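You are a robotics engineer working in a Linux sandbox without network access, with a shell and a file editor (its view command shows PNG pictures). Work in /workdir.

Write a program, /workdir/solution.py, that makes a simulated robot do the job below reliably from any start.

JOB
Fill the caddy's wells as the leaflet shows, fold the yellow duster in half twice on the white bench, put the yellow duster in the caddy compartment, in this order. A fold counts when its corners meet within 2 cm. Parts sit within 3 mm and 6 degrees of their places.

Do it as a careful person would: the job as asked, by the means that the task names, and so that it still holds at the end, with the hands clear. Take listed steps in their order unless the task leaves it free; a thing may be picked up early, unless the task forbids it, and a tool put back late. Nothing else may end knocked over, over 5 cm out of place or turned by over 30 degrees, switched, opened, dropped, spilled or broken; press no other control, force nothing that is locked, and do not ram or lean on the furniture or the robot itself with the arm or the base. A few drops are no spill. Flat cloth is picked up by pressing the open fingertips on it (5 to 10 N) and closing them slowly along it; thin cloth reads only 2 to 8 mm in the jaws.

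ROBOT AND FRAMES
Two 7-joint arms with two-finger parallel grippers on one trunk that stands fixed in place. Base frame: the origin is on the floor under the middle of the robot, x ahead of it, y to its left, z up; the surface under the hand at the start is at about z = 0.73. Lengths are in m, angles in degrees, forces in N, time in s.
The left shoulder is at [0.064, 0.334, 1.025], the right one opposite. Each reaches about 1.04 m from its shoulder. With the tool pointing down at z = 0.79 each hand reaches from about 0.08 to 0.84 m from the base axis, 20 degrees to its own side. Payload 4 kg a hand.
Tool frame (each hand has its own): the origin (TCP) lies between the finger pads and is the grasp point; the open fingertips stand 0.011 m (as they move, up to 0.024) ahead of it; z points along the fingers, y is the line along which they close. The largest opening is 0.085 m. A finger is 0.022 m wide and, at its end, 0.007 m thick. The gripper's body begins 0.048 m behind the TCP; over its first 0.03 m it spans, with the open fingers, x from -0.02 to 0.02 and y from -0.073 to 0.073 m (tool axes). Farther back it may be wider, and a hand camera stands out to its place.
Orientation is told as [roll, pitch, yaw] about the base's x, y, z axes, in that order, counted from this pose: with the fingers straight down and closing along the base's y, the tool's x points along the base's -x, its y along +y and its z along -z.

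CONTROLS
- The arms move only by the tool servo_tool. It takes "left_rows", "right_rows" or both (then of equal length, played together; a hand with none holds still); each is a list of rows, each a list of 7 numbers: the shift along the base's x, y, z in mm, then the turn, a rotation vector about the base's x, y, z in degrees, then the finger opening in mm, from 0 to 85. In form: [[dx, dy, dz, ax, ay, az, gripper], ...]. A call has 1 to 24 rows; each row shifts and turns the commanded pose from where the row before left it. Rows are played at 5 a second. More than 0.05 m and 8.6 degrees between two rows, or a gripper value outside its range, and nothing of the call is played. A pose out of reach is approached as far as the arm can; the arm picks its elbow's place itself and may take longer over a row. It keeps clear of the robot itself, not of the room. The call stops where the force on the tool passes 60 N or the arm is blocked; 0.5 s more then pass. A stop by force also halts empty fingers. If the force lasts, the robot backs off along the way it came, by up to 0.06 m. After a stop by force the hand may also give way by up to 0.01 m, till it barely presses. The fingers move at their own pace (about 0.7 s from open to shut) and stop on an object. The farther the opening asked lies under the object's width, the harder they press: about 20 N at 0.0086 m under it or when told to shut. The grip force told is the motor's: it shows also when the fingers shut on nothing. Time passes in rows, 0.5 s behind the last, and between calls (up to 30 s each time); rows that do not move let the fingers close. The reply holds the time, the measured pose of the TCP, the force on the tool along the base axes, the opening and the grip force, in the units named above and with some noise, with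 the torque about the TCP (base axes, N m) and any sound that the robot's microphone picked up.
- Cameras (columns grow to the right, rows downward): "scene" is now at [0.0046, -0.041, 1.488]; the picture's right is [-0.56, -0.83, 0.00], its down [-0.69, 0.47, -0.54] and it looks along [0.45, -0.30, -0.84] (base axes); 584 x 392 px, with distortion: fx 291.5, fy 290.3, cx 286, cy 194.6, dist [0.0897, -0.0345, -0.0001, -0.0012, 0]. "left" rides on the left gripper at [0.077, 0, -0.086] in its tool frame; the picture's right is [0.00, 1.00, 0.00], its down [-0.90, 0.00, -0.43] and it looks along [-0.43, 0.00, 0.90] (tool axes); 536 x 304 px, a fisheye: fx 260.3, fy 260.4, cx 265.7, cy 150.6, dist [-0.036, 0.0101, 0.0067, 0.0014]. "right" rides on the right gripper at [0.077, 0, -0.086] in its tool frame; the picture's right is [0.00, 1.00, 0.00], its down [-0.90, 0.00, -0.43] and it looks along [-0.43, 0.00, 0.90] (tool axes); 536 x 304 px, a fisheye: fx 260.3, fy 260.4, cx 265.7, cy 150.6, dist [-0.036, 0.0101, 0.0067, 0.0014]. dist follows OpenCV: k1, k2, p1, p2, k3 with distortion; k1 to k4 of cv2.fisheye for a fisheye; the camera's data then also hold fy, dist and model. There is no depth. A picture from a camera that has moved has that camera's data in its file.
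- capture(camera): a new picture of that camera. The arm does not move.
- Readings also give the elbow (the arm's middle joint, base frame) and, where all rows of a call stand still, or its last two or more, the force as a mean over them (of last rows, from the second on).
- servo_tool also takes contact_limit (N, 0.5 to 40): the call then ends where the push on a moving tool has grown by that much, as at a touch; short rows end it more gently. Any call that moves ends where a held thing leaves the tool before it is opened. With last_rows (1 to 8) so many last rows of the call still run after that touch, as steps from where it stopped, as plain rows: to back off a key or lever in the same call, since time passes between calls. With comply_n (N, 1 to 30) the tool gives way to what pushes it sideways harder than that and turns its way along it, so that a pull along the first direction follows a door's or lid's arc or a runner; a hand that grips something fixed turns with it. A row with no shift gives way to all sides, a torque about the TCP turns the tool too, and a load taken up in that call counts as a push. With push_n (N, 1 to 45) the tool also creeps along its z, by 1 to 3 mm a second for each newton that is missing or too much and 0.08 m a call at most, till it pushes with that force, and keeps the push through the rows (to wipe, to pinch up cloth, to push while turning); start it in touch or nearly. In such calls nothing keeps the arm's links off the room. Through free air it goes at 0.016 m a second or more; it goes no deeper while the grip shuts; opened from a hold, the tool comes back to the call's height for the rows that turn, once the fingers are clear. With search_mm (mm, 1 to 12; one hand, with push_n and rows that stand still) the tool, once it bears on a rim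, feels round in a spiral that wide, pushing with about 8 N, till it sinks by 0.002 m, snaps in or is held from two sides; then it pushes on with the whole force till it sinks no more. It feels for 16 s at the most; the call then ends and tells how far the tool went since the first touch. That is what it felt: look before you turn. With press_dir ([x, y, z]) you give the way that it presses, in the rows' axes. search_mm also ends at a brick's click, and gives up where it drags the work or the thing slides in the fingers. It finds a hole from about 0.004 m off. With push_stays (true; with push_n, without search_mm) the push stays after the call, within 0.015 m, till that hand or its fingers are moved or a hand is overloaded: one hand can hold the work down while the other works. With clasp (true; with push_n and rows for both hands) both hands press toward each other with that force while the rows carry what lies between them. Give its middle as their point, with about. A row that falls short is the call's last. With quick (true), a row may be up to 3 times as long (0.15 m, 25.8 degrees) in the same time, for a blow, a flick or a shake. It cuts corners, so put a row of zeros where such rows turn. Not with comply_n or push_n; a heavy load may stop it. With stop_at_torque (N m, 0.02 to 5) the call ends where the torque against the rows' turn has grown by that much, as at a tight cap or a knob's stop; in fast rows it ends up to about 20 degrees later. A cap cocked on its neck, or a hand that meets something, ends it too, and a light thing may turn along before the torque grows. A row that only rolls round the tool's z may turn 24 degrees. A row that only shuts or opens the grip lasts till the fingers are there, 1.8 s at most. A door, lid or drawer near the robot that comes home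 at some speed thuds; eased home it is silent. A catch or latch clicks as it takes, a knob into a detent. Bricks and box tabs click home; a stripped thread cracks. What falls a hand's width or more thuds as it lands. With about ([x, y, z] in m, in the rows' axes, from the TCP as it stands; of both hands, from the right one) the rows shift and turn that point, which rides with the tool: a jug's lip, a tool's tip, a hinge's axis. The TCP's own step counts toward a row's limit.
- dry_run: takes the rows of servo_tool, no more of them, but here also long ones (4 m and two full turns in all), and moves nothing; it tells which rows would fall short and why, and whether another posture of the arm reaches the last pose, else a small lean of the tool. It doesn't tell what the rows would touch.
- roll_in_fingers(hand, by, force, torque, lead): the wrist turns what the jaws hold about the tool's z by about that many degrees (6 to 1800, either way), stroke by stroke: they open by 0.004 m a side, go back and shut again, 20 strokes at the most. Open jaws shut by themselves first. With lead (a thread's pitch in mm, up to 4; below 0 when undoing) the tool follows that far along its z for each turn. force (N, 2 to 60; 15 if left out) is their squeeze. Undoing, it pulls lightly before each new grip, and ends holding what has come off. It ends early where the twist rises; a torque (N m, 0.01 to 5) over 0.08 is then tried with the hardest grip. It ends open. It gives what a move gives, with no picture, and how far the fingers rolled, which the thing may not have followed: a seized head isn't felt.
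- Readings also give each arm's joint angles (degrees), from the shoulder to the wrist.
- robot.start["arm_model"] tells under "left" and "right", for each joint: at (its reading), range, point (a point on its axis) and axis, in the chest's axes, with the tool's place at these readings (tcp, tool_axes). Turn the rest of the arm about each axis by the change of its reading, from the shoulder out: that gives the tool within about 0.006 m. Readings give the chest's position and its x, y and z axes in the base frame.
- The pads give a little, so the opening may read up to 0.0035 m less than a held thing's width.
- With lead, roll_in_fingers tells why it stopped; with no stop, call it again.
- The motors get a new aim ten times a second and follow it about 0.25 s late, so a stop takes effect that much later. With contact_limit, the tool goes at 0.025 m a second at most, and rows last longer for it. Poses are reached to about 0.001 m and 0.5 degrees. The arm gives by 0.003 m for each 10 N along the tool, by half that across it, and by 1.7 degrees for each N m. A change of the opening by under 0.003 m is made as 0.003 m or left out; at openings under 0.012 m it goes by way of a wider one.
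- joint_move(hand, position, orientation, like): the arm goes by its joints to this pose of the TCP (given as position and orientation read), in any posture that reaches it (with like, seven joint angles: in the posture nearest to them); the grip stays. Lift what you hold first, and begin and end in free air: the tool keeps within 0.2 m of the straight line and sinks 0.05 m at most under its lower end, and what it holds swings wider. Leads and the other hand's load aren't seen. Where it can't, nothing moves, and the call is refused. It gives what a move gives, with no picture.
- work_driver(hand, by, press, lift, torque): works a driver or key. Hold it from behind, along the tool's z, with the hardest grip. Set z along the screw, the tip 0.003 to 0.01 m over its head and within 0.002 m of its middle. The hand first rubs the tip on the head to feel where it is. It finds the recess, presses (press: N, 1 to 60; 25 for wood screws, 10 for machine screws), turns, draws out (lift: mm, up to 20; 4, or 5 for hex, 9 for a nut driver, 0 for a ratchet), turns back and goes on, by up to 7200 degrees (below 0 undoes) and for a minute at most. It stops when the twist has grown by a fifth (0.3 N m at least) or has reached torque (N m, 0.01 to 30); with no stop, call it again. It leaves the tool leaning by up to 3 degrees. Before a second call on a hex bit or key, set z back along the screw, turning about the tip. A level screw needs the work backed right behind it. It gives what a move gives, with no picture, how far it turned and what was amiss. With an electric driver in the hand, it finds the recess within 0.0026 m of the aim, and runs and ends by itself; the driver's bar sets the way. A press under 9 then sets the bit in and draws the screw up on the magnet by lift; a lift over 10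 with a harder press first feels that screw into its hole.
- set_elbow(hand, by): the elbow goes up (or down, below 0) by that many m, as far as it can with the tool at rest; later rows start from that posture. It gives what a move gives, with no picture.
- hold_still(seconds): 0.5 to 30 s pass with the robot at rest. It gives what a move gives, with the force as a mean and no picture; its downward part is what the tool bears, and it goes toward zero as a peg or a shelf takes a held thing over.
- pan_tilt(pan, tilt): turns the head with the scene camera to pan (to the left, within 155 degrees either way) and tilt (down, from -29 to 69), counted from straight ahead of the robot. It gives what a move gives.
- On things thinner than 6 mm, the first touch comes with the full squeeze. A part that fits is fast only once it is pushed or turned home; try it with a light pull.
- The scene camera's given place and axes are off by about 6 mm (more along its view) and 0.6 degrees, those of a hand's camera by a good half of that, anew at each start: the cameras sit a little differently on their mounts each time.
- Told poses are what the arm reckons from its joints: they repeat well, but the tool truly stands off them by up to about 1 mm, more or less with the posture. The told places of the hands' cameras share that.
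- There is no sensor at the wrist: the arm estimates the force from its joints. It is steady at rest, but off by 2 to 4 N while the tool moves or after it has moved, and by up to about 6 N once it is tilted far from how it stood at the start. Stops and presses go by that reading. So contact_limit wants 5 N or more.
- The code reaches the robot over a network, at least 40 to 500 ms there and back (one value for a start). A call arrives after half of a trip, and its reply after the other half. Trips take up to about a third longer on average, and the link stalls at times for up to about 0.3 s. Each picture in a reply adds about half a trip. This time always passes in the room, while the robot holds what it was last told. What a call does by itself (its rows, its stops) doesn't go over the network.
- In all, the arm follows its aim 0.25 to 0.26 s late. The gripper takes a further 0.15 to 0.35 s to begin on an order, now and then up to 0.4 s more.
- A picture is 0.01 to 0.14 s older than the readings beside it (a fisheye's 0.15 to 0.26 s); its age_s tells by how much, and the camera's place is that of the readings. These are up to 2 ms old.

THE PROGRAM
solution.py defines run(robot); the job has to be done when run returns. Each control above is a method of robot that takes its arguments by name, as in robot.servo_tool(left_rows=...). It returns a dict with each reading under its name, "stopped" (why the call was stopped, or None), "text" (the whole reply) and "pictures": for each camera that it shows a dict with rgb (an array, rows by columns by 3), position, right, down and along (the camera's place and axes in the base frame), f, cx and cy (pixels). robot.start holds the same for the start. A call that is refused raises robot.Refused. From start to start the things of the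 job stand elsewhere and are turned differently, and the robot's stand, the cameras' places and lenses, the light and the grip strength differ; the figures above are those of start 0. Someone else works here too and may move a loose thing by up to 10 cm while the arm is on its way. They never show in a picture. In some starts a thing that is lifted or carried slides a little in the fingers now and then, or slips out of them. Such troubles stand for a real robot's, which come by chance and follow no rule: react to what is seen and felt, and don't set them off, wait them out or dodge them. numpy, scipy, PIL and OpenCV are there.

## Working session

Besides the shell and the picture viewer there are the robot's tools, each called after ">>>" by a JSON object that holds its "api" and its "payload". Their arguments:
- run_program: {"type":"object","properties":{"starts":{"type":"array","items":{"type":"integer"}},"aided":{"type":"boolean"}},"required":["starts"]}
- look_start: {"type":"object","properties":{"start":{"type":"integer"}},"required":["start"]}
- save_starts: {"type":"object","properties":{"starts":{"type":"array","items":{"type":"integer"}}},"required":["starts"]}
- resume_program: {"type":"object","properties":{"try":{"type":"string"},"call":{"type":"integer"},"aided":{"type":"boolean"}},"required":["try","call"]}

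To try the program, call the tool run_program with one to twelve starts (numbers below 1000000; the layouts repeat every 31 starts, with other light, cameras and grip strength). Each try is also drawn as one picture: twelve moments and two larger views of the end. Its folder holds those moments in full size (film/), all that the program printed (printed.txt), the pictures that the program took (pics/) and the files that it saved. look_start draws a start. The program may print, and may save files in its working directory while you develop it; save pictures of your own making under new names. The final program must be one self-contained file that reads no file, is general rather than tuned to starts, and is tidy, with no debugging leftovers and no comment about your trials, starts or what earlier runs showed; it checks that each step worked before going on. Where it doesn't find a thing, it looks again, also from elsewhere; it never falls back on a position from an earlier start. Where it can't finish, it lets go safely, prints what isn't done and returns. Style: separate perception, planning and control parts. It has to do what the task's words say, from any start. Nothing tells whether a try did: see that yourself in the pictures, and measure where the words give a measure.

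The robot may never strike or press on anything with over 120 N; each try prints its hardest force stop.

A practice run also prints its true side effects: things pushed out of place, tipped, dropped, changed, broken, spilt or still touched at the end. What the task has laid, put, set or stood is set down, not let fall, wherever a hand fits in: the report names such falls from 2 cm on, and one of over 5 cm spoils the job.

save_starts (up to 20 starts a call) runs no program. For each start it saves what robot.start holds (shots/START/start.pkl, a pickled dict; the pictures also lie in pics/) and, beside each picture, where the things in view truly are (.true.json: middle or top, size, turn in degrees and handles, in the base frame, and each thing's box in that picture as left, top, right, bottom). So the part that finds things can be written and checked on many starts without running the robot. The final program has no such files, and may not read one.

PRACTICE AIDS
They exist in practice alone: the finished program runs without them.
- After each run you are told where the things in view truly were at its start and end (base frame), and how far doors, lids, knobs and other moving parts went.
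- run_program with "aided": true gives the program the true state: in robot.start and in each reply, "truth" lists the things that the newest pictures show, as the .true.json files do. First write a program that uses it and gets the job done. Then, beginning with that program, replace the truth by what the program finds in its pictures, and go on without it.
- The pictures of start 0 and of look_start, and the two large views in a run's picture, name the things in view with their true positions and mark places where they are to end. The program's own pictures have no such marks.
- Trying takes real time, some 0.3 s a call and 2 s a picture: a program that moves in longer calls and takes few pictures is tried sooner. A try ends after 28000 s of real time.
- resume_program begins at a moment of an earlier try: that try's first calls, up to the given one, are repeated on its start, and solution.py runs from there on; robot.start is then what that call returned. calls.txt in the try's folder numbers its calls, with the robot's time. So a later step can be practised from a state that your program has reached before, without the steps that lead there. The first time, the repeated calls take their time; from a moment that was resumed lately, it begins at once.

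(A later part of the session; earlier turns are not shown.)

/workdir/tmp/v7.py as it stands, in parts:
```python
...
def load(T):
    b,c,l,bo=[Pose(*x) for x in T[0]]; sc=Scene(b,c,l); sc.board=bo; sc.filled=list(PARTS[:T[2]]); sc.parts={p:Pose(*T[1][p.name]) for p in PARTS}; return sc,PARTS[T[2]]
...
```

>>> {"api": "run_program", "payload": {"starts": [603,612,613,614,615,616], "aided": true}}

```text
start 603: the program ran to its end; ended at 535 s after 377 calls; force stops 0; side effects: none; picture: runs/048_start603/film.png
truly, at the start (base frame, m): wooden caddy middle [0.464, -0.027, 0.752], turned -45.0 degrees; green wax pot middle [0.597, 0.112, 0.761], turned -34.0 degrees; orange polish bottle middle [0.683, -0.034, 0.768], turned 83.0 degrees; blue polish bottle middle [0.527, 0.183, 0.777], turned 82.0 degrees; white swab tube middle [0.579, 0.247, 0.764], turned -76.0 degrees; red buffing brush middle [0.423, 0.187, 0.766], turned -2.0 degrees; yellow duster middle [0.735, -0.222, 0.73], its own corners [[0.552, -0.226, 0.731], [0.731, -0.399, 0.731], [0.908, -0.22, 0.731], [0.729, -0.048, 0.731]], 100% lying open; white bench top [0.689, -0.057, 0.73], turned -45.0 degrees; caddy compartment top [0.445, -0.045, 0.745], turned -45.0 degrees; polishing project board middle [0.494, 0.004, 0.734], turned -45.0 degrees; light switch rocker middle [0.766, 0.271, 1.193], turned to 7.0 degrees (shut -7.0, open 7.0); polishing kit leaflet middle [0.801, 0.098, 0.863], turned -45.0 degrees; door lever middle [0.538, 0.554, 1.021], turned to -0.0 degrees (shut 0.0, open 40.0)
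truly, at the end (base frame, m): wooden caddy middle [0.464, -0.027, 0.752], turned -45.0 degrees; green wax pot middle [0.465, 0.102, 0.769], turned -44.0 degrees; orange polish bottle middle [0.503, 0.065, 0.785], turned -47.0 degrees; blue polish bottle middle [0.536, 0.031, 0.785], turned -44.0 degrees; white swab tube middle [0.568, 0.0, 0.781], turned -47.0 degrees; red buffing brush middle [0.597, -0.03, 0.783], turned -2.0 degrees; yellow duster middle [0.659, -0.262, 0.73], its own corners [[0.476, -0.265, 0.731], [0.655, -0.439, 0.731], [0.832, -0.26, 0.731], [0.654, -0.087, 0.731]], 100% lying open; white bench top [0.689, -0.057, 0.73], turned -45.0 degrees; caddy compartment top [0.446, -0.045, 0.745], turned -45.0 degrees; door lever middle [0.538, 0.554, 1.021], turned to -0.0 degrees (shut 0.0, open 40.0); polishing project board middle [0.494, 0.003, 0.734], turned -45.0 degrees; light switch rocker middle [0.766, 0.271, 1.193], turned to 7.0 degrees (shut -7.0, open 7.0)
truly, parts that move: light switch rocker turns from -7 (shut) to 7 (open) degrees: 7 at the start, 7 to 7 on the way, 7 at the end; door lever turns from 0 (shut) to 40 (open) degrees: -0 at the start, -0 to -0 on the way, -0 at the end
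Stopped: the left hand did not get there: the arm fell short
Stopped: the right hand did not get there: the arm fell short
Not done: fold the duster in half; fold it in half again; put it in the compartment

start 612: the program ran to its end; ended at 751 s after 439 calls; force stops 0; side effects: none; picture: runs/048_start612/film.png
truly, at the start (base frame, m): wooden caddy middle [0.429, 0.079, 0.752], turned -45.0 degrees; green wax pot middle [0.49, 0.247, 0.761], turned -91.0 degrees; orange polish bottle middle [0.614, 0.113, 0.777], turned -127.0 degrees; blue polish bottle middle [0.66, 0.062, 0.769], turned 164.0 degrees; white swab tube middle [0.559, 0.352, 0.764], turned -96.0 degrees; red buffing brush middle [0.384, 0.262, 0.766], turned -133.0 degrees; yellow duster middle [0.687, -0.095, 0.73], its own corners [[0.504, -0.093, 0.731], [0.678, -0.273, 0.731], [0.861, -0.099, 0.731], [0.688, 0.08, 0.731]], 100% lying open; white bench top [0.653, 0.049, 0.73], turned -45.0 degrees; caddy compartment top [0.41, 0.061, 0.745], turned -45.0 degrees; polishing project board middle [0.459, 0.11, 0.734], turned -45.0 degrees; polishing kit leaflet middle [0.766, 0.204, 0.863], turned -45.0 degrees; door lever middle [0.503, 0.66, 1.021], turned to -0.0 degrees (shut 0.0, open 40.0)
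truly, at the end (base frame, m): wooden caddy middle [0.429, 0.079, 0.752], turned -45.0 degrees; green wax pot middle [0.43, 0.208, 0.769], turned -43.0 degrees; orange polish bottle middle [0.467, 0.17, 0.785], turned -45.0 degrees; blue polish bottle middle [0.501, 0.136, 0.785], turned -43.0 degrees; white swab tube middle [0.532, 0.106, 0.781], turned -46.0 degrees; red buffing brush middle [0.562, 0.076, 0.783], turned -113.0 degrees; yellow duster middle [0.41, 0.054, 0.751], its own corners [[0.429, -0.024, 0.748], [0.414, -0.033, 0.747], [0.417, -0.03, 0.746], [0.424, -0.017, 0.749]], 28% lying open; white bench top [0.653, 0.049, 0.73], turned -45.0 degrees; caddy compartment top [0.41, 0.061, 0.745], turned -45.0 degrees; door lever middle [0.503, 0.66, 1.021], turned to -0.0 degrees (shut 0.0, open 40.0); polishing project board middle [0.459, 0.109, 0.734], turned -45.0 degrees; light switch rocker middle [0.731, 0.377, 1.193], turned to 7.0 degrees (shut -7.0, open 7.0)
truly, parts that move: door lever turns from 0 (shut) to 40 (open) degrees: -0 at the start, -0 to -0 on the way, -0 at the end; light switch rocker turns from -7 (shut) to 7 (open) degrees: 7 at the start, 7 to 7 on the way, 7 at the end
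Done.

start 613: the program ran to its end; ended at 899 s after 536 calls; force stops 0; side effects: none; picture: runs/048_start613/film.png
truly, at the start (base frame, m): wooden caddy middle [0.407, 0.102, 0.752], turned -139.0 degrees; green wax pot middle [0.55, 0.368, 0.752], turned 159.0 degrees; orange polish bottle middle [0.668, 0.1, 0.768], turned -33.0 degrees; blue polish bottle middle [0.476, 0.279, 0.777], turned -45.0 degrees; white swab tube middle [0.596, 0.066, 0.773], turned -96.0 degrees; red buffing brush middle [0.558, 0.197, 0.775], turned -45.0 degrees; yellow duster middle [0.732, -0.14, 0.73], its own corners [[0.55, -0.158, 0.731], [0.742, -0.317, 0.731], [0.905, -0.125, 0.731], [0.713, 0.034, 0.731]], 100% lying open; white bench top [0.653, 0.049, 0.73], turned -45.0 degrees; caddy compartment top [0.39, 0.121, 0.745], turned -139.0 degrees; polishing project board middle [0.459, 0.11, 0.734], turned -45.0 degrees; polishing kit leaflet middle [0.766, 0.204, 0.863], turned -45.0 degrees; door lever middle [0.503, 0.66, 1.021], turned to -0.0 degrees (shut 0.0, open 40.0)
truly, at the end (base frame, m): wooden caddy middle [0.407, 0.102, 0.752], turned -139.0 degrees; green wax pot middle [0.535, 0.093, 0.769], turned -138.0 degrees; orange polish bottle middle [0.497, 0.059, 0.785], turned -136.0 degrees; blue polish bottle middle [0.461, 0.026, 0.785], turned -139.0 degrees; white swab tube middle [0.428, -0.002, 0.781], turned -135.0 degrees; red buffing brush middle [0.395, -0.031, 0.783], turned -56.0 degrees; yellow duster middle [0.379, 0.122, 0.751], its own corners [[0.292, 0.123, 0.747], [0.296, 0.123, 0.746], [0.3, 0.123, 0.746], [0.301, 0.122, 0.749]], 25% lying open; white bench top [0.653, 0.049, 0.73], turned -45.0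 degrees; caddy compartment top [0.39, 0.121, 0.745], turned -139.0 degrees; door lever middle [0.503, 0.66, 1.021], turned to -0.0 degrees (shut 0.0, open 40.0); polishing project board middle [0.459, 0.11, 0.734], turned -45.0 degrees; light switch rocker middle [0.731, 0.377, 1.193], turned to 7.0 degrees (shut -7.0, open 7.0)
truly, parts that move: door lever turns from 0 (shut) to 40 (open) degrees: -0 at the start, -0 to -0 on the way, -0 at the end; light switch rocker turns from -7 (shut) to 7 (open) degrees: 7 at the start, 7 to 7 on the way, 7 at the end
green wax pot: the left hand did not get there: stopped in row 5 (left hand): the held thing left the tool; the commanded pose is now the measured one
orange polish bottle: it does not sit in its well
Done.

start 614: the program ran to its end; ended at 668 s after 466 calls; force stops 0; side effects: none; picture: runs/048_start614/film.png
truly, at the start (base frame, m): wooden caddy middle [0.359, -0.197, 0.752], turned -90.0 degrees; green wax pot middle [0.544, -0.22, 0.761], turned -119.0 degrees; orange polish bottle middle [0.673, -0.09, 0.768], turned 21.0 degrees; blue polish bottle middle [0.534, -0.089, 0.777], turned -90.0 degrees; white swab tube middle [0.614, -0.071, 0.764], turned 18.0 degrees; red buffing brush middle [0.556, -0.375, 0.766], turned -127.0 degrees; yellow duster middle [0.373, -0.492, 0.73], its own corners [[0.224, -0.386, 0.731], [0.264, -0.632, 0.731], [0.513, -0.594, 0.731], [0.473, -0.349, 0.731]], 100% lying open; white bench top [0.497, -0.377, 0.73], turned -90.0 degrees; caddy compartment top [0.333, -0.197, 0.745], turned -90.0 degrees; door middle [0.822, 0.45, 0.999], turned to 0.0 degrees (shut 0.0, open 100.0); polishing project board middle [0.402, -0.197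, 0.734], turned -90.0 degrees; polishing kit leaflet middle [0.686, -0.347, 0.863], turned -90.0 degrees; door lever middle [0.822, 0.162, 1.021], turned to -0.0 degrees (shut 0.0, open 40.0)
truly, at the end (base frame, m): wooden caddy middle [0.359, -0.197, 0.752], turned -90.0 degrees; green wax pot middle [0.451, -0.106, 0.769], turned -88.0 degrees; orange polish bottle middle [0.451, -0.158, 0.785], turned -89.0 degrees; blue polish bottle middle [0.451, -0.207, 0.785], turned -90.0 degrees; white swab tube middle [0.451, -0.251, 0.781], turned -95.0 degrees; red buffing brush middle [0.451, -0.293, 0.783], turned -87.0 degrees; yellow duster middle [0.328, -0.204, 0.751], its own corners [[0.273, -0.271, 0.747], [0.273, -0.267, 0.747], [0.273, -0.262, 0.746], [0.278, -0.262, 0.748]], 26% lying open; white bench top [0.497, -0.377, 0.73], turned -90.0 degrees; caddy compartment top [0.333, -0.197, 0.745], turned -90.0 degrees
truly, parts that move: door turns from 0 (shut) to 100 (open) degrees: 0 at the start, 0 to 0 on the way, 0 at the end; door lever turns from 0 (shut) to 40 (open) degrees: -0 at the start, -0 to -0 on the way, -0 at the end
Done.

start 615: the program ran to its end; ended at 782 s after 554 calls; force stops 0; side effects: none; picture: runs/048_start615/film.png
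truly, at the start (base frame, m): wooden caddy middle [0.499, 0.079, 0.752], turned -45.0 degrees; green wax pot middle [0.549, 0.262, 0.761], turned -132.0 degrees; orange polish bottle middle [0.725, 0.063, 0.745], turned 37.0 degrees; blue polish bottle middle [0.369, 0.172, 0.768], turned 139.0 degrees; white swab tube middle [0.671, 0.033, 0.764], turned 155.0 degrees; red buffing brush middle [0.572, 0.351, 0.766], turned -144.0 degrees; yellow duster middle [0.767, -0.145, 0.73], its own corners [[0.584, -0.129, 0.731], [0.743, -0.321, 0.731], [0.939, -0.163, 0.731], [0.781, 0.03, 0.731]], 100% lying open; white bench top [0.724, 0.049, 0.73], turned -45.0 degrees; caddy compartment top [0.481, 0.061, 0.745], turned -45.0 degrees; polishing project board middle [0.53, 0.11, 0.734], turned -45.0 degrees; polishing kit leaflet middle [0.836, 0.204, 0.863], turned -45.0 degrees; door lever middle [0.573, 0.66, 1.021], turned to -0.0 degrees (shut 0.0, open 40.0)
truly, at the end (base frame, m): wooden caddy middle [0.499, 0.079, 0.752], turned -45.0 degrees; green wax pot middle [0.5, 0.207, 0.769], turned -43.0 degrees; orange polish bottle middle [0.537, 0.17, 0.785], turned -47.0 degrees; blue polish bottle middle [0.571, 0.138, 0.785], turned -43.0 degrees; white swab tube middle [0.602, 0.105, 0.781], turned -41.0 degrees; red buffing brush middle [0.632, 0.076, 0.783], turned -145.0 degrees; yellow duster middle [0.483, 0.049, 0.751], its own corners [[0.487, -0.038, 0.747], [0.488, -0.034, 0.746], [0.487, -0.03, 0.746], [0.487, -0.029, 0.749]], 26% lying open; white bench top [0.724, 0.049, 0.73], turned -45.0 degrees; caddy compartment top [0.481, 0.061, 0.745], turned -45.0 degrees; door middle [0.369, 0.864, 0.999], turned to 0.0 degrees (shut 0.0, open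 100.0); door lever middle [0.573, 0.66, 1.021], turned to -0.0 degrees (shut 0.0, open 40.0)
truly, parts that move: door lever turns from 0 (shut) to 40 (open) degrees: -0 at the start, -0 to -0 on the way, -0 at the end; door turns from 0 (shut) to 100 (open) degrees: 0 at the start, 0 to 0 on the way, 0 at the end
Done.

start 616: the program ran to its end; ended at 709 s after 476 calls; force stops 0; side effects: none; picture: runs/048_start616/film.png
truly, at the start (base frame, m): wooden caddy middle [0.359, -0.147, 0.752], turned -90.0 degrees; green wax pot middle [0.537, 0.001, 0.756], turned 56.0 degrees; orange polish bottle middle [0.516, -0.116, 0.777], turned -138.0 degrees; blue polish bottle middle [0.641, -0.032, 0.768], turned 103.0 degrees; white swab tube middle [0.532, -0.234, 0.773], turned -52.0 degrees; red buffing brush middle [0.546, -0.335, 0.767], turned 66.0 degrees; yellow duster middle [0.419, -0.454, 0.73], its own corners [[0.291, -0.323, 0.731], [0.286, -0.572, 0.731], [0.539, -0.579, 0.731], [0.543, -0.33, 0.73]], 100% lying open; white bench top [0.497, -0.327, 0.73], turned -90.0 degrees; caddy compartment top [0.333, -0.147, 0.745], turned -90.0 degrees; door middle [0.822, 0.5, 0.999], turned to 0.0 degrees (shut 0.0, open 100.0); primer can middle [0.717, -0.627, 0.809], turned -105.0 degrees; door lever middle [0.822, 0.211, 1.021], turned to -0.0 degrees (shut 0.0, open 40.0); silicone tub middle [0.697, -0.807, 0.78], turned -76.0 degrees
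truly, at the end (base frame, m): wooden caddy middle [0.359, -0.147, 0.752], turned -90.0 degrees; green wax pot middle [0.452, -0.057, 0.769], turned -90.0 degrees; orange polish bottle middle [0.452, -0.109, 0.785], turned -92.0 degrees; blue polish bottle middle [0.451, -0.158, 0.785], turned -91.0 degrees; white swab tube middle [0.451, -0.202, 0.781], turned -93.0 degrees; red buffing brush middle [0.451, -0.244, 0.783], turned 105.0 degrees; yellow duster middle [0.328, -0.157, 0.75], its own corners [[0.27, -0.223, 0.747], [0.274, -0.224, 0.747], [0.276, -0.217, 0.746], [0.279, -0.215, 0.749]], 26% lying open; white bench top [0.497, -0.327, 0.73], turned -90.0 degrees; caddy compartment top [0.333, -0.147, 0.745], turned -90.0 degrees
truly, parts that move: door turns from 0 (shut) to 100 (open) degrees: 0 at the start, 0 to 0 on the way, 0 at the end; door lever turns from 0 (shut) to 40 (open) degrees: -0 at the start, -0 to -0 on the way, -0 at the end; light switch rocker turns from -7 (shut) to 7 (open) degrees: 7 at the start, 7 to 7 on the way, 7 at the end
Done.
```

```bash
cd /workdir; tail -42 runs/048_start603/log.txt | cut -c1-420; grep -h "REL" runs/048_start612/log.txt | cut -c1-200
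```

```text
 423.3 TRAVEL 298 left [0.423 0.186 0.834] 0 -28 [ 12.  30. -13. 114.  10.  37.  19.] 
 424.5 TAKE red buffing brush 0.62 [0.0044 0.1056 0.3788]
 436.7 TRAVEL 306 left [ 0.597 -0.03   0.836] 0 -16 [ 30.  58. -11.  53.  10.  70.  11.] 
 437.9 SIGHT 0.77 [-0.506   0.1032 -0.0411] 0.0 0.4 0.0248
 442.8 DOWN [ 0.3799 -0.3582 -0.0435] [-1.4  1.4  7. ]
 449.8 SEATED red buffing brush 0.6 -1.3 0.6
 453.0 TRAVEL 317 left [0.385 0.273 1.   ] 0 -80 [-11.   8. -23. 109.   3.  64.  76.] 
 458.2 TRAVEL 319 right [0.507 0.015 0.87 ] 0 135 [-127.  -47. -146.   74.  -26.   66.  156.] AWRY
 463.2 TRAVEL 323 right [0.507 0.015 0.87 ] 0 45 [-119.  -53. -126.   74.  -42.   74.   76.] AWRY
 468.1 TRAVEL 327 right [0.507 0.015 0.87 ] 0 -45 [-114.  -60. -110.   75.  -56.   81.   -7.] AWRY
 473.0 TRAVEL 331 right [0.507 0.015 0.87 ] 0 -135 [-111.  -66.  -98.   74.  -65.   89.  -93.] AWRY
 474.2 CALIBRATED right 0.89
 477.8 TRAVEL 335 right [ 0.736 -0.252  0.981] 6 -47 [-160.  -62. -108.   35.  -62.   98.  -27.] AWRY
 478.9 FIND 1 (array([1, 1, 0, 1]), '(-212 -269) (37 -269) (36 -19) (-214 -24)', array([-1., -0., -0., -5.]))
 480.8 TRAVEL 339 right [ 0.731 -0.214  0.981] 6 -50 [-156.  -62. -108.   35.  -62.   98.  -30.] AWRY
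 481.9 FIND 2 (array([1, 1, 1, 1]), '(-212 -269) (38 -269) (34 -23) (-214 -24)', array([-0., -4., -2., -5.]))
 481.9 SPOT (-88 -146) (-170 -120) 28.0 18.0
 487.0 TRAVEL 344 right [ 0.669 -0.255  0.867] 0 18 [-151.  -63. -115.   60.  -54.   85.   49.] AWRY
 488.1 GLANCE (array([1, 0, 0, 0]), '(-213 -269) (-81 -276) (13 -24) (-214 -27)', np.True_)
 496.7 PRESS [(np.float64(-2.3), 0, np.float64(6.4))]
 505.8 TRAVEL 357 right [ 0.682 -0.285  0.98 ] 0 -44 [-157.  -60. -104.   45.  -59.  102.  -18.] AWRY
 507.0 FIND 1 (array([1, 1, 0, 1]), '(-294 -244) (-43 -243) (-45 6) (-295 2)', array([ 1., -1., -1., -3.]))
 508.7 TRAVEL 361 right [ 0.681 -0.249  0.98 ] 0 -47 [-154.  -60. -104.   44.  -60.  102.  -22.] AWRY
 509.9 FIND 2 (array([1, 1, 1, 1]), '(-294 -244) (-43 -243) (-47 2) (-295 2)', array([ 0., -5., -2., -4.]))
 509.9 REL dragged (-298 5 1) (-295 -245 1) (-43 -243 1) (-46 5 1) max 356 top 1 
 509.9 SPOT (-170 -121) (-170 -120) 18.0 18.0
 514.4 TRAVEL 366 right [ 0.738 -0.345  0.866] 9 -46 [-158.  -70. -104.   52.  -63.   83.  -17.] AWRY
 519.1 SHORT 368 [('left', array([ 0.558 , -0.1344,  0.8783]), array([ 0.5831, -0.1912,  0.8656]), array([ 38.,  54., -13.,  54.,  11.,  65.,   2.]))] time: 519.1 left_position: [0.558, -0.1344, 0.8783] left_orientation: [-0.7, 8.4, 129.8] left_ft_force: [0.6, -0.1, -0.5] left_mean force: [0.65, -0.05, -0.47] left_torque: [0.04, 0.06, -0.11] left_gr
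 519.1 SETBACK the left hand did not get there: the arm fell short
 519.1 TRAVEL 368 left [ 0.583 -0.191  0.866] 9 0 [ 38.  54. -13.  54.  11.  65.   2.] 
 519.1 EXC lf.take_ridge() |     ~~~~~~~~~~~~~~~^^ |   File "solution.py", line 2518, in take_ridge |     self.hover(dict(reversed(pinches.items())), 0.11) |     ~~~~~~~~~~^^^^^^^^^^^^^^^^^^^^^^^^^^^^^^^^^^^^^^^ |   File "solution.py", line 2402, in hover |     self.bench.travel(hand, leaned_into_reach(hand, pose.p, pose.R), pinch.width) |     ~~~~~~~~~~~~~~~~~^^^^^^^^^^^^^^^^^^^^^^^^^^^^^^^^^^^^^^^^^^^^^^^^^^^^^^^^^
 522.4 TRAVEL 369 left [0.385 0.273 1.   ] 0 -80 [-11.   7. -23. 108.   3.  65.  76.] 
 522.4 DRY 370 right hand would fall short: row 15, 16, 17 (row 15: joint 1 at its end (1 is at the shoulder); short by 0.004 m and 0.0 degrees; another posture of the arm reaches the last pose)
 522.4 UNWIND (-169 -237) [-158.  -70. -104.   52.  -63.   83.  -17.]
 525.4 REARRANGE [-161.  -63. -102.   45.  -60.   93.  -19.]
 525.4 REFUSED
 529.4 REARRANGED [-173.  -51. -156.   45.  -14.   79.  -35.] 
 535.3 SHORT 377 [('right', array([ 0.2335, -0.6085,  0.9958]), array([ 0.1729, -0.6401,  1.    ]), array([-175.,  -30.,  -85.,  110.,  -32.,   75.,  104.]))] time: 535.3 left_position: [0.3851, 0.2727, 0.9996] left_orientation: [0.0, -0.2, 89.8] left_ft_force: [0.3, -0.2, -0.3] left_mean force: [0.25, -0.19, -0.3] left_torque: [0.07, -0.08, 0.06] left_grip
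 535.3 SETBACK the right hand did not get there: the arm fell short
 535.3 TRAVEL 377 right [ 0.173 -0.64   1.   ] 0 80 [-175.  -30.  -85.  110.  -32.   75.  104.] AWRY
 535.3 EXC Traceback (most recent call last): |   File "solution.py", line 2706, in worked |     step(*arguments) |     ~~~~^^^^^^^^^^^^ |   File "solution.py", line 1971, in park |     self.travel(hand, parking(hand, self.scene.bench)) |     ~~~~~~~~~~~^^^^^^^^^^^^^^^^^^^^^^^^^^^^^^^^^^^^^^^ |   File "solution.py", line 2813, in _tr2 |     try: _tr(B,hand,goal,opening,load) |          ~~~^^^^^^^^^^^^^^^^^^^^^^^^^^ |
 535.3 END cpu 25
 529.7 REL flat (-199 6 1) (-203 -244 1) (49 -250 1) (54 -2 1) max 357 top 1 
 554.0 REL pinched (-182 3 1) (-184 -246 1) (34 -250 1) (33 -1 1) max 333 top 16 [104, 111, 111, 107]
 579.9 REL fold1 (-286 -28 1) (-283 -279 2) (-278 -277 1) (-279 -32 1) max 250 top 17 gap 7
 602.7 REL swung (-315 -139 -16) (-73 -131 2) (-73 -128 1) (-316 -131 -16) max 244 top 11 gap 7
 615.8 REL low (-315 -139 -16) (-73 -131 2) (-73 -128 1) (-316 -131 -16) max 244 top 11 
 624.9 REL clamped (-323 -135 6) (-73 -131 2) (-73 -128 1) (-320 -125 3) max 250 top 11 
 636.9 REL laid2 (-146 -130 23) (-149 -151 2) (-149 -147 1) (-152 -122 25) max 37 top 25 
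 648.0 REL fold2 (-137 -132 2) (-147 -150 1) (-146 -147 1) (-144 -127 3) max 23 top 20 
 680.9 REL twisted (-325 -114 -3) (-316 -97 -2) (-315 -101 -5) (-317 -118 0) max 21 top 20 
 694.8 REL low (-325 -114 -3) (-316 -97 -2) (-315 -101 -5) (-317 -118 0) max 21 top 20 
 702.9 REL clamped (-323 -114 10) (-315 -96 5) (-316 -101 1) (-315 -118 9) max 22 top 20 
 708.7 REL hang3 (-227 -103 160) (-230 -87 151) (-231 -91 151) (-226 -107 152) max 20 top 160 
 728.4 REL laid (-203 121 38) (-221 124 33) (-217 124 32) (-204 124 35) max 19 top 38 
 741.1 REL end (-203 108 18) (-220 112 17) (-216 112 16) (-202 117 19) max 19 top 37 
```

```bash
cd /workdir; cat tmp/f3.py; python3 tmp/f3.py 043 044 045 048 2>&1 | cut -c1-200; grep -E "TRAVEL.*right" runs/048_start603/log.txt | head -3; grep -A32 "REL swung" runs/048_start612/log.txt | cut -c1-220
```

```text
from plan import *
import re
def corners(l): return np.array([list(map(int,m.split())) for m in re.findall(r'\((-?\d+ -?\d+ -?\d+)\)',l)])
for run in sys.argv[1:]:
  for s in starts_of(run):
    L=open(f'runs/{run}_start{s}/log.txt').read().split('\n'); g=lambda t:next((l for l in L if 'REL '+t+' ' in l),None)
    if not g('fold2') or not g('laid2'): continue
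    a,b,c0=corners(g('laid2')),corners(g('fold2')),corners(g('clamped')); t=float(g('laid2').split()[0]); top=np.argsort(c0[:,0])[:2]; bot=np.argsort(c0[:,0])[2:]
    for f in sorted(glob.glob(f'runs/{run}_start{s}/v_*right.pkl'))[::-1]:
        d=pickle.load(open(f,'rb'))
        if abs(d['time']-t)<.06: break
    P=Pose(*d['tool']); B=tframe(tab.truth(s%31)['white bench']); z=P.R[:,2]@B.R
    fc=next(l for l in L if 'FACES' in l); ask=re.search(r', (\d+)\)',fc)[1]
    print(run,s,'ask',ask,'dip %d'%np.degrees(np.arctan2(-z[2],-z[0])),'side %d'%np.degrees(np.arcsin(z[1])),'low %.1f'%((lowest(P,.003)-.73)*1000),'d %.3f'%length(shoulder_to_wrist('right',moved(P,B.R[:,0]*.04))),
      'grip',-304-c0[top,0].mean(),'w',next(l for l in L if 'CLAMP ' in l).split()[2][:3],'h',a[top,2],'shift',(b-a)[top,0],'over',(b[top].mean(0)-b[bot].mean(0))[:2],'bot',(b-c0)[bot,1].mean(),g('fold2').split('max')[1])
044 372 ask 12 dip 42 side 9 low 5.9 d 0.663 grip 14.0 w 2.1 h [15 14] shift [2 4] over [3.5 6.5] bot 0.0  11 top 16 
044 375 ask 22 dip 94 side 22 low 6.6 d 0.724 grip 14.0 w 1.9 h [24 30] shift [ 7 13] over [-1.5 -1. ] bot -6.5  7 top 17 
044 380 ask 12 dip 70 side 11 low 6.0 d 0.732 grip 15.5 w 2.1 h [23 20] shift [3 4] over [-7.5  0.5] bot -8.5  12 top 20 
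044 382 ask 12 dip 78 side 11 low 4.8 d 0.733 grip 13.5 w 2.0 h [21 21] shift [4 5] over [-8.  4.] bot -10.5  14 top 19 
044 384 ask 12 dip 47 side 10 low 5.2 d 0.650 grip 16.0 w 1.9 h [20 14] shift [3 2] over [-0.5  0. ] bot -1.0  9 top 19 
044 386 ask 0 dip 63 side -1 low 5.5 d 0.720 grip 16.0 w 2.2 h [17 19] shift [3 3] over [-12.    4.5] bot -10.5  18 top 21 
044 389 ask 12 dip 46 side 10 low 5.0 d 0.648 grip 15.0 w 2.0 h [21 15] shift [3 3] over [-2.5  3. ] bot -2.5  10 top 17 
044 395 ask 12 dip 70 side 11 low 4.2 d 0.726 grip 13.5 w 1.9 h [21 20] shift [5 5] over [-4.5 -4. ] bot -7.0  10 top 17 
044 396 ask 12 dip 70 side 10 low 5.6 d 0.727 grip 15.5 w 2.0 h [26 20] shift [6 5] over [-5.   5.5] bot -10.0  13 top 19 
044 397 ask 12 dip 46 side 10 low 5.5 d 0.651 grip 16.5 w 1.9 h [24 14] shift [3 3] over [2.5 4.5] bot -0.5  12 top 18 
044 402 ask 22 dip 42 side 20 low 5.1 d 0.672 grip 14.5 w 2.1 h [20 13] shift [2 4] over [0. 1.] bot 0.0  8 top 19 
045 435 ask 0 dip 47 side -2 low 5.5 d 0.636 grip 14.5 w 2.0 h [17 14] shift [1 3] over [-1. -1.] bot 0.0  10 top 15 
045 436 ask 12 dip 70 side 11 low 5.2 d 0.729 grip 15.0 w 2.0 h [22 22] shift [6 5] over [0.  0.5] bot -9.0  9 top 16 
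045 439 ask 0 dip 74 side 0 low 5.0 d 0.738 grip 15.5 w 1.9 h [21 20] shift [4 5] over [ 0. -2.] bot -9.0  8 top 16 
045 441 ask 12 dip 78 side 11 low 5.2 d 0.721 grip 11.5 w 2.0 h [23 21] shift [4 5] over [2.5 1. ] bot -12.0  9 top 17 
045 450 ask 12 dip 82 side 11 low 5.4 d 0.738 grip 16.5 w 2.0 h [25 27] shift [ 8 10] over [1.5 1. ] bot -7.0  9 top 15 
045 453 ask 12 dip 82 side 11 low 4.9 d 0.730 grip 17.0 w 2.0 h [26 21] shift [7 5] over [-1.  1.] bot -7.0  9 top 18 
045 454 ask 0 dip 63 side -1 low 5.6 d 0.737 grip 12.0 w 2.1 h [20 17] shift [5 5] over [ 5. -1.] bot -9.0  10 top 16 
045 461 ask 12 dip 46 side 8 low 4.5 d 0.646 grip 11.5 w 2.0 h [17 13] shift [2 3] over [0.  2.5] bot -1.0  10 top 18 
045 462 ask 22 dip 81 side 21 low 5.3 d 0.723 grip 12.5 w 2.0 h [23 23] shift [5 7] over [1.  3.5] bot -11.0  9 top 17 
048 612 ask 12 dip 70 side 11 low 5.7 d 0.724 grip 17.5 w 2.1 h [23 25] shift [9 8] over [ 6. 19.] bot -19.0  23 top 20 
048 613 ask 22 dip 74 side 21 low 6.5 d 0.731 grip 20.5 w 2.3 h [26 29] shift [ 9 11] over [2.5 0.5] bot -6.0  9 top 17 
048 614 ask 12 dip 46 side 9 low 5.4 d 0.651 grip 16.0 w 2.0 h [19 12] shift [4 3] over [5. 7.] bot -0.5  11 top 28 
048 615 ask 12 dip 86 side 11 low 5.8 d 0.720 grip 16.0 w 2.0 h [26 23] shift [7 6] over [4.  2.5] bot -8.0  9 top 17 
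048 616 ask 12 dip 47 side 10 low 4.4 d 0.657 grip 18.0 w 1.9 h [20 15] shift [2 3] over [1.5 3. ] bot 0.0  10 top 17 
   6.0 TRAVEL 2 right [ 0.173 -0.64   1.   ] 0 80 [-119.   13.  -58.  108.   12.   66.   67.] AWRY
 458.2 TRAVEL 319 right [0.507 0.015 0.87 ] 0 135 [-127.  -47. -146.   74.  -26.   66.  156.] AWRY
 463.2 TRAVEL 323 right [0.507 0.015 0.87 ] 0 45 [-119.  -53. -126.   74.  -42.   74.   76.] AWRY
 602.7 REL swung (-315 -139 -16) (-73 -131 2) (-73 -128 1) (-316 -131 -16) max 244 top 11 gap 7
 602.7 SIZE [-15.   5.  -9.  -9.]
 602.7 TO EDGE [-2.6391 -0.      0.    ]
 607.1 TRAVEL 364 right [ 0.501 -0.217  0.966] 12 -51 [  8.  30.   1.  85. -10.  74. -47.] 
 608.8 GLANCE (array([1, 1, 1, 1]), '(-314 -140) (-73 -132) (-65 -5) (-313 -17)', np.True_)
 608.8 FACES (-304 -75) (18, -1, 12) [0.9994 0.034  0.    ] 6 (-166 -76) 68
 615.8 LOW None [-82.  96. -48. 121. -26.  16.  56.] [0.3 3.  0.7]
 615.8 REL low (-315 -139 -16) (-73 -131 2) (-73 -128 1) (-316 -131 -16) max 244 top 11 
 624.9 REL clamped (-323 -135 6) (-73 -131 2) (-73 -128 1) (-320 -125 3) max 250 top 11 
 624.9 CLAMP 2.1 [2.  0.7 1. ]
 636.9 REL laid2 (-146 -130 23) (-149 -151 2) (-149 -147 1) (-152 -122 25) max 37 top 25 
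 636.9 JOINTS [ 22.  70.   8.  42.  -9.  90. -61.] [0.4292, -0.187, 1.1671] (-166 -76)
 646.7 TRAVEL 385 right [ 0.581 -0.183  0.904] 0 -56 [ 20.  38.   7.  79.  -6.  63. -51.] 
 648.0 FIND 1 (array([1, 1, 1, 1]), '(-265 -149) (-146 -151) (-138 -23) (-264 -14)', array([-6.,  4.,  2., 11.]))
 648.0 REL fold2 (-137 -132 2) (-147 -150 1) (-146 -147 1) (-144 -127 3) max 23 top 20 
 648.0 SIZE [-6.  4.  2. 11.]
 653.6 TRAVEL 389 right [ 0.565 -0.16   0.867] 0 24 [ 11.  41. -13.  83.  10.  58.  16.] 
 655.0 GLANCE (array([0, 1, 1, 1]), '(-271 -144) (-146 -152) (-140 -25) (-269 -18)', np.True_)
 663.4 PRESS [(np.float64(-1.0), 0, np.float64(5.9))]
 679.6 TRAVEL 402 right [ 0.608 -0.274  0.904] 0 -46 [ 14.  40.  15.  77. -10.  65. -38.] 
 680.9 FIND 1 (array([1, 1, 1, 1]), '(-307 -226) (-186 -213) (-199 -79) (-314 -100)', array([-2., 11., -8.,  3.]))
 680.9 REL twisted (-325 -114 -3) (-316 -97 -2) (-315 -101 -5) (-317 -118 0) max 21 top 20 
 680.9 TO EDGE [ 1.0888 -0.4232  0.    ]
 686.2 TRAVEL 406 right [ 0.538 -0.254  0.966] 12 -43 [ 11.  34.  12.  77. -14.  80. -35.] 
 687.9 GLANCE (array([0, 0, 1, 1]), '(-304 -220) (-180 -207) (-198 -84) (-314 -97)', np.True_)
 687.9 FACES (-304 -128) (18, -1, 12) [0.9942 0.1078 0.    ] 16 (-224 -119) 78
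 694.8 LOW None [-60.  78. -25. 109. -58.  49.  78.] [ 2.1  1.  -0.1]
 694.8 REL low (-325 -114 -3) (-316 -97 -2) (-315 -101 -5) (-317 -118 0) max 21 top 20 
 702.9 REL clamped (-323 -114 10) (-315 -96 5) (-316 -101 1) (-315 -118 9) max 22 top 20 
 702.9 CLAMP 3.2 [-0.1  0.   2.7]
 708.7 LIFTED 3.2
 708.7 REL hang3 (-227 -103 160) (-230 -87 151) (-231 -91 151) (-226 -107 152) max 20 top 160 
 708.7 STOW [0.0034 1.     0.    ] 50.42495772115194
```

```bash
cd /workdir; for d in runs/048_*; do echo $d; grep -E "AWRY|REARR|UNWIND|REFUSED|TRAVEL.* 1\.   \]" $d/log.txt | cut -c1-130 | head -14; done; python3 - <<'E'
import pickle,glob,numpy as np
for s in range(31):
    try: d=pickle.load(open(f'/workdir/shots/{s}/start.pkl','rb'))
    except: continue
    print(s,np.round(d['left_joint angles']),np.round(d['right_joint angles']),np.round(d['left_position'],2),np.round(d['right_position'],2))
print([j['range'] for j in d['arm_model']['right']['joints']] if 'joints' in d['arm_model']['right'] else d['arm_model']['right'])
E
```

```text
runs/048_start603
   6.0 TRAVEL 2 right [ 0.173 -0.64   1.   ] 0 80 [-119.   13.  -58.  108.   12.   66.   67.] AWRY
  22.6 TRAVEL 13 left [0.506 0.016 0.87 ] 0 135 [  56.   45.   39.   81.  -30.   64. -112.] AWRY
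  27.3 TRAVEL 17 left [ 0.812 -0.101  0.91 ] 35 150 [  40.   66.   39.   36.  -44.   51. -135.] AWRY
  30.7 TRAVEL 21 left [ 0.689 -0.023  0.92 ] 9 149 [  40.   61.   43.   36.  -38.   82. -137.] AWRY
  34.0 TRAVEL 25 left [0.583 0.083 0.92 ] 0 145 [  46.   47.   44.   69.  -32.   76. -124.] AWRY
  37.5 TRAVEL 29 left [0.556 0.253 0.92 ] 0 149 [  38.   39.   51.   88.  -32.   68. -122.] AWRY
  40.8 TRAVEL 33 left [0.463 0.176 0.92 ] 0 141 [  54.   30.   49.  102.  -25.   60. -116.] AWRY
  44.1 TRAVEL 37 left [0.371 0.084 0.92 ] 0 138 [  71.   24.   45.  108.  -21.   56. -117.] AWRY
  56.4 TRAVEL 44 left [0.597 0.111 0.815] 0 142 [  42.   54.   40.   76.  -36.   63. -117.] AWRY
  67.8 TRAVEL 53 left [0.466 0.1   0.835] 0 140 [  55.   40.   40.  101.  -33.   51. -111.] AWRY
 453.0 TRAVEL 317 left [0.385 0.273 1.   ] 0 -80 [-11.   8. -23. 109.   3.  64.  76.] 
 458.2 TRAVEL 319 right [0.507 0.015 0.87 ] 0 135 [-127.  -47. -146.   74.  -26.   66.  156.] AWRY
 463.2 TRAVEL 323 right [0.507 0.015 0.87 ] 0 45 [-119.  -53. -126.   74.  -42.   74.   76.] AWRY
 468.1 TRAVEL 327 right [0.507 0.015 0.87 ] 0 -45 [-114.  -60. -110.   75.  -56.   81.   -7.] AWRY
runs/048_start612
   6.3 TRAVEL 2 right [ 0.173 -0.64   1.   ] 0 80 [-66.   6.   5. 109.  -1.  65.  81.] 
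   8.7 TRAVEL 4 left [0.47  0.123 0.87 ] 0 -135 [  3.  37. -37.  98.  27.  54. 111.] AWRY
  25.1 TRAVEL 14 left [0.47  0.123 0.87 ] 0 135 [  50.   34.   35.  100.  -24.   53. -113.] AWRY
  34.1 TRAVEL 21 left [0.643 0.068 0.92 ] 0 144 [  37.   54.   35.   50.  -28.   83. -130.] AWRY
  38.3 TRAVEL 25 left [0.537 0.174 0.92 ] 0 138 [  41.   36.   39.   87.  -24.   66. -118.] AWRY
  42.6 TRAVEL 29 left [0.51  0.344 0.92 ] 0 138 [  28.   31.   45.   98.  -25.   61. -115.] AWRY
  46.7 TRAVEL 33 left [0.418 0.267 0.92 ] 0 150 [  47.   20.   48.  114.  -19.   54. -129.] AWRY
  50.8 TRAVEL 37 left [0.325 0.176 0.92 ] 0 150 [  66.   11.   42.  123.  -10.   49. -138.] AWRY
  63.3 TRAVEL 44 left [0.491 0.247 0.815] 0 151 [  36.   40.   39.  107.  -34.   46. -119.] AWRY
  76.2 TRAVEL 53 left [0.431 0.207 0.835] 0 148 [  45.   32.   39.  115.  -30.   43. -119.] AWRY
 351.2 TRAVEL 223 left [0.56  0.353 0.835] 20 116 [  3.  37.  26. 106. -52.  45. -73.] AWRY
 486.0 TRAVEL 304 left [0.385 0.387 1.   ] 0 -80 [-17.   6.  -8. 109.   1.  65.  80.] 
 491.5 TRAVEL 305 right [0.472 0.121 0.87 ] 0 135 [ 29.  58. -48.  61.  40.  76. 112.] AWRY
 579.9 TRAVEL 352 left [0.385 0.387 1.   ] 0 -80 [-20.   7. -10. 109.   1.  64.  79.] 
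runs/048_start613
   6.5 TRAVEL 2 right [ 0.173 -0.64   1.   ] 0 80 [-91.   8. -23. 108.   3.  65.  77.] 
  25.5 TRAVEL 13 left [0.446 0.053 0.87 ] 0 135 [  61.   37.   40.   97.  -28.   56. -110.] AWRY
  31.2 TRAVEL 17 left [0.762 0.006 0.91 ] 18 145 [  35.   62.   40.   36.  -39.   71. -132.] AWRY
  35.5 TRAVEL 21 left [0.642 0.083 0.92 ] 0 143 [  38.   54.   42.   52.  -34.   83. -126.] AWRY
  39.7 TRAVEL 25 left [0.537 0.19  0.92 ] 0 156 [  46.   38.   50.   88.  -31.   68. -130.] AWRY
  44.2 TRAVEL 29 left [0.51 0.36 0.92] 0 136 [  30.   33.   52.   98.  -29.   63. -109.] AWRY
  48.4 TRAVEL 33 left [0.418 0.283 0.92 ] 0 147 [  50.   22.   56.  114.  -23.   55. -122.] AWRY
  52.7 TRAVEL 37 left [0.325 0.192 0.92 ] 0 148 [  72.   12.   53.  125.  -12.   49. -132.] AWRY
  63.1 TRAVEL 41 left [0.398 0.023 0.92 ] 0 142 [  69.   31.   41.   96.  -23.   61. -121.] AWRY
  73.0 TRAVEL 48 left [0.549 0.369 0.808] 12 141 [ 16.  41.  39. 108. -54.  42. -94.] AWRY
  85.5 TRAVEL 57 left [0.535 0.093 0.836] 12 142 [  25.   33.   44.  109.  -44.   46. -102.] AWRY
  94.5 TRAVEL 63 left [0.514 0.404 0.92 ] 0 131 [  22.   34.   49.   96.  -28.   64. -105.] AWRY
  99.1 TRAVEL 67 left [0.585 0.333 0.979] 0 140 [  26.   38.   49.   76.  -28.   78. -118.] AWRY
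 107.9 TRAVEL 74 left [0.536 0.351 0.807] 6 145 [  22.   42.   42.  106.  -46.   45. -106.] AWRY
runs/048_start614
   7.0 TRAVEL 3 left [0.173 0.64  1.   ] 0 -80 [-32.   6.  42. 110.  -5.  65.  87.] AWRY
  18.6 TRAVEL 10 right [ 0.423 -0.189  0.87 ] 0 45 [-10.  32. -45. 111.  30.  49.  16.] AWRY
  23.2 TRAVEL 14 right [ 0.423 -0.189  0.87 ] 0 135 [-22.  44. -68. 111.  48.  61.  88.] AWRY
  27.5 TRAVEL 18 right [ 0.55  -0.499  0.91 ] 0 119 [-49.  48. -57.  82.  41.  72.  88.] AWRY
  30.2 TRAVEL 22 right [ 0.522 -0.438  0.91 ] 0 113 [-47.  43. -58.  92.  39.  68.  80.] AWRY
  33.3 TRAVEL 26 right [ 0.52  -0.559  0.91 ] 0 106 [-55.  46. -53.  83.  37.  70.  78.] AWRY
  35.9 TRAVEL 30 right [ 0.469 -0.498  0.91 ] 0 102 [-57.  38. -55.  98.  35.  63.  71.] AWRY
  39.0 TRAVEL 34 right [ 0.526 -0.35   0.92 ] 0 102 [-36.  41. -58.  92.  37.  68.  70.] AWRY
  42.2 TRAVEL 38 right [ 0.527 -0.2    0.92 ] 0 84 [-16.  42. -56.  88.  37.  69.  54.] AWRY
  45.4 TRAVEL 42 right [ 0.628 -0.06   0.92 ] 0 75 [  9.  58. -50.  51.  40.  85.  55.] AWRY
  48.3 TRAVEL 46 right [ 0.508 -0.05   0.92 ] 0 68 [  5.  46. -53.  79.  37.  73.  40.] AWRY
  51.3 TRAVEL 50 right [ 0.378 -0.049  0.92 ] 0 59 [  5.  36. -57. 101.  33.  63.  27.] AWRY
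  63.2 TRAVEL 57 right [ 0.545 -0.219  0.815] 0 57 [-12.  48. -42.  93.  39.  54.  26.] AWRY
  74.2 TRAVEL 66 right [ 0.45  -0.106  0.835] 0 60 [ -0.  44. -48. 102.  41.  53.  24.] AWRY
runs/048_start615
   5.9 TRAVEL 2 right [ 0.173 -0.64   1.   ] 0 80 [-59.   6.  12. 109.  -1.  65.  82.] 
  21.2 TRAVEL 13 left [0.536 0.119 0.87 ] 0 135 [  45.   41.   36.   87.  -27.   60. -113.] AWRY
  25.3 TRAVEL 17 left [ 0.837 -0.003  0.91 ] 31 143 [  32.   64.   35.   36.  -38.   55. -130.] AWRY
  28.2 TRAVEL 21 left [0.72  0.077 0.92 ] 6 141 [  31.   60.   36.   37.  -32.   82. -130.] AWRY
  31.0 TRAVEL 25 left [0.613 0.182 0.92 ] 0 155 [  36.   46.   43.   71.  -30.   74. -134.] AWRY
  34.2 TRAVEL 29 left [0.582 0.351 0.92 ] 0 138 [  22.   40.   43.   83.  -28.   68. -115.] AWRY
  37.0 TRAVEL 33 left [0.491 0.272 0.92 ] 0 148 [  39.   29.   46.  101.  -24.   60. -124.] AWRY
  39.8 TRAVEL 37 left [0.401 0.179 0.92 ] 0 144 [  56.   20.   42.  113.  -17.   53. -126.] AWRY
  49.8 TRAVEL 44 left [0.549 0.262 0.815] 0 148 [  31.   45.   38.   96.  -33.   52. -120.] AWRY
  60.1 TRAVEL 53 left [0.501 0.207 0.834] 0 146 [  40.   39.   38.  103.  -31.   49. -117.] AWRY
 194.4 TRAVEL 153 left [0.173 0.64  1.   ] 0 -80 [-34.   6.  41. 110.  -4.  65.  86.] AWRY
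 199.8 TRAVEL 154 right [0.541 0.121 0.87 ] 0 135 [ 31.  62. -41.  45.  36.  81. 120.] AWRY
 223.2 TRAVEL 171 right [0.489 0.049 0.807] 60 106 [-14.  87. -71.  73.  17.  58.  92.] AWRY
 235.6 TRAVEL 180 right [0.504 0.043 0.819] 33 65 [ 45.  62. -26.  61.  51.  86.  43.] AWRY
runs/048_start616
   7.0 TRAVEL 2 left [0.173 0.64  1.   ] 0 -80 [-44.   6.  29. 110.  -3.  65.  84.] 
  19.6 TRAVEL 9 right [ 0.422 -0.152  0.87 ] 0 45 [ -8.  36. -51. 108.  35.  53.  11.] AWRY
  24.2 TRAVEL 13 right [ 0.422 -0.152  0.87 ] 0 135 [-17.  49. -73. 108.  52.  65.  85.] AWRY
  28.8 TRAVEL 17 right [ 0.559 -0.449  0.91 ] 0 113 [-45.  50. -62.  83.  44.  74.  79.] AWRY
  31.6 TRAVEL 21 right [ 0.52  -0.388  0.91 ] 0 107 [-44.  44. -63.  94.  42.  69.  71.] AWRY
  34.7 TRAVEL 25 right [ 0.52  -0.508  0.91 ] 0 101 [-54.  45. -58.  88.  40.  70.  69.] AWRY
  37.6 TRAVEL 29 right [ 0.47  -0.448  0.91 ] 0 96 [-55.  39. -62. 101.  38.  64.  60.] AWRY
  41.1 TRAVEL 33 right [ 0.525 -0.299  0.92 ] 0 96 [-32.  44. -63.  92.  41.  70.  61.] AWRY
  44.2 TRAVEL 37 right [ 0.526 -0.149  0.92 ] 0 79 [-11.  46. -60.  85.  40.  72.  46.] AWRY
  47.7 TRAVEL 41 right [ 0.627 -0.009  0.92 ] 0 70 [ 15.  61. -51.  43.  43.  89.  53.] AWRY
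  50.9 TRAVEL 45 right [0.507 0.002 0.92 ] 0 63 [ 10.  51. -56.  72.  41.  77.  35.] AWRY
  54.0 TRAVEL 49 right [0.377 0.002 0.92 ] 0 54 [ 11.  41. -60.  94.  38.  68.  20.] AWRY
  65.5 TRAVEL 56 right [0.537 0.009 0.819] 17 58 [ 26.  65. -44.  56.  49.  88.  36.] AWRY
  77.9 TRAVEL 66 right [ 0.451 -0.057  0.834] 0 55 [  4.  49. -52.  96.  44.  58.  18.] AWRY
0 [ 48.  21.   1.  74.  -0.  85. 134.] [ -16.   10.   24.  100.   -4.   71. -139.] [ 0.38 -0.01  1.08] [ 0.36 -0.55  1.03]
1 [ 51.  37.  10.  52.  -6.  91. 137.] [  -8.   20.   33.   83.  -11.   80. -139.] [ 0.45 -0.08  1.06] [ 0.45 -0.56  1.05]
2 [-29.  32. -64.  91.  30.  76. 141.] [ -0.  21. -40.  83.  13.  81. 140.] [0.48 0.25 1.  ] [ 0.44 -0.13  1.06]
3 [  37.   26.   56.   90.  -22.   76. -158.] [ -2.  32. -39.  79.  20.  76. 143.] [0.5  0.33 1.01] [ 0.52 -0.16  1.  ]
4 [-16.  15. -28.  89.   7.  78. 167.] [  8.  35. -32.  72.  18.  78. 141.] [0.46 0.29 1.06] [ 0.53 -0.1   1.  ]
5 [-13.  26. -44.  80.  18.  80. 149.] [-28.  33. -66.  88.  31.  80. 140.] [0.5  0.21 1.04] [ 0.49 -0.24  1.02]
6 [-10.  21. -28.  92.  10.  70. 160.] [ -7.  32. -45.  78.  22.  80. 142.] [0.48 0.26 1.01] [ 0.52 -0.17  1.02]
7 [-19.  26. -47.  86.  19.  77. 150.] [-17.  30. -48.  89.  23.  72. 145.] [0.49 0.23 1.02] [ 0.5  -0.22  0.98]
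8 [-30.  24. -75.  87.  23.  87. 135.] [-13.  33. -49.  86.  25.  73. 141.] [0.42 0.19 1.09] [ 0.51 -0.19  0.98]
9 [ 50.  36.  10.  55.  -6.  89. 138.] [ -10.   29.   31.   80.  -15.   75. -138.] [ 0.45 -0.07  1.05] [ 0.49 -0.57  1.  ]
10 [-15.  26. -45.  82.  19.  79. 149.] [ -3.  31. -39.  77.  19.  79. 144.] [0.5  0.22 1.04] [ 0.52 -0.16  1.02]
11 [-21.  27. -50.  89.  21.  74. 148.] [-15.  32. -56.  77.  26.  84. 140.] [0.49 0.24 1.01] [ 0.51 -0.19  1.04]
12 [ 35.  50. -16.  43.  12.  89. 134.] [ -54.   -6.  -22.  105.   -2.   80. -148.] [ 0.54 -0.08  0.98] [ 0.29 -0.46  1.08]
13 [-15.  31. -51.  83.  24.  77. 143.] [-44.  28. -77.  84.  28.  89. 147.] [0.5  0.2  1.01] [ 0.46 -0.3   1.09]
14 [ -2.  16. -34.  85.   9.  82. 147.] [-43.  31. -80.  86.  31.  88. 144.] [0.43 0.17 1.08] [ 0.46 -0.29  1.07]
15 [ 55.  25.   8.  70.  -3.  86. 132.] [  11.   23.   50.   82.  -18.   83. -141.] [ 0.37 -0.05  1.07] [ 0.48 -0.5   1.06]
16 [-37.  25. -82.  90.  25.  87. 134.] [ -9.  33. -46.  83.  24.  74. 141.] [0.41 0.21 1.08] [ 0.51 -0.18  0.99]
17 [ 34.  44. -10.  37.   7.  99. 141.] [   1.   33.   46.   76.  -23.   81. -136.] [ 0.54 -0.03  1.07] [ 0.52 -0.54  1.01]
18 [-20.  28. -48.  90.  22.  72. 148.] [-20.  31. -61.  78.  27.  86. 142.] [0.49 0.24 1.  ] [ 0.5  -0.21  1.06]
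19 [-28.  25. -74.  86.  24.  86. 134.] [-17.  28. -47.  89.  21.  72. 147.] [0.42 0.19 1.08] [ 0.49 -0.23  0.99]
20 [  5.  20. -34.  80.  11.  84. 142.] [-34.  28. -70.  80.  26.  89. 146.] [0.44 0.13 1.08] [ 0.47 -0.27  1.09]
21 [-12.  19. -30.  85.   9.  79. 161.] [ -8.  28. -42.  79.  19.  80. 147.] [0.48 0.26 1.06] [ 0.51 -0.19  1.03]
22 [-33.  35. -78.  81.  34.  91. 138.] [ 14.  20. -22.  78.   7.  84. 144.] [0.48 0.25 1.07] [ 0.45 -0.11  1.08]
23 [-16.  26. -46.  83.  19.  79. 149.] [ 13.  21. -25.  79.   9.  82. 142.] [0.49 0.22 1.04] [ 0.45 -0.1   1.07]
24 [-11.  19. -26.  94.   9.  69. 164.] [ -9.  31. -45.  81.  22.  77. 143.] [0.47 0.27 1.  ] [ 0.51 -0.18  1.01]
25 [  15.   30.   48.   86.  -23.   74. -144.] [ -20.   23.   26.   78.  -10.   81. -134.] [0.52 0.45 0.99] [ 0.44 -0.61  1.05]
26 [-19.  28. -49.  88.  21.  74. 148.] [-23.  33. -63.  84.  30.  81. 139.] [0.49 0.23 1.01] [ 0.5  -0.22  1.02]
27 [ 38.  49.  -8.  30.   6. 101. 138.] [ -97.  -29.  -51.  110.  -22.   89. -130.] [ 0.54 -0.07  1.05] [ 0.29 -0.36  1.08]
28 [-33.  44. -71.  80.  42.  84. 143.] [ 26.  24. -13.  73.   5.  84. 142.] [0.55 0.31 0.99] [ 0.45 -0.07  1.07]
29 [-35.  43. -84.  90.  43.  86. 130.] [ -1.  20. -40.  81.  13.  84. 141.] [0.48 0.26 1.01] [ 0.44 -0.14  1.08]
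30 [ 36.  27. -22.  77.  10.  78. 122.] [ -83.  -23.  -42.  112.  -15.   85. -136.] [ 0.37 -0.04  1.03] [ 0.26 -0.38  1.07]
{'at': [-82.79, -22.83, -42.4, 112.23, -15.21, 85.24, -136.02], 'range': [[-175.0, 175.0], [-126.0, 126.0], [-175.0, 175.0], [2.0, 145.0], [-175.0, 175.0], [-117.0, 117.0], [-175.0, 175.0]], 'point': [[0.06, -0.33, -0.1284], [0.0547, -0.3307, 0.0], [0.0381, -0.2505, 0.1939], [0.032, -0.165, 0.3861], [0.1856, -0.3048, 0.367], [0.2616, -0.378, 0.3582], [0.2617, -0.3778, 0.1907]], 'axis': [[0.0, 0.0, 1.0], [0.9921, 0.1255, 0.0], [0.0487, -0.3849, -0.9217], [0.6546, 0.7093, -0.2616], [-0.7167, 0.6923, 0.0836], [0.6947, 0.7193, -0.0002], [0.0005, -0.0002, 1.0]], 'slides': [False, False, False, False, False, False, False], 'tcp': [0.2616, -0.3778, 0.0487], 'tool_axes': [[-1.0, 0.0004, 0.0005], [0.0004, 1.0, 0.0002], [-0.0005, 0.0002, -1.0]]}
```

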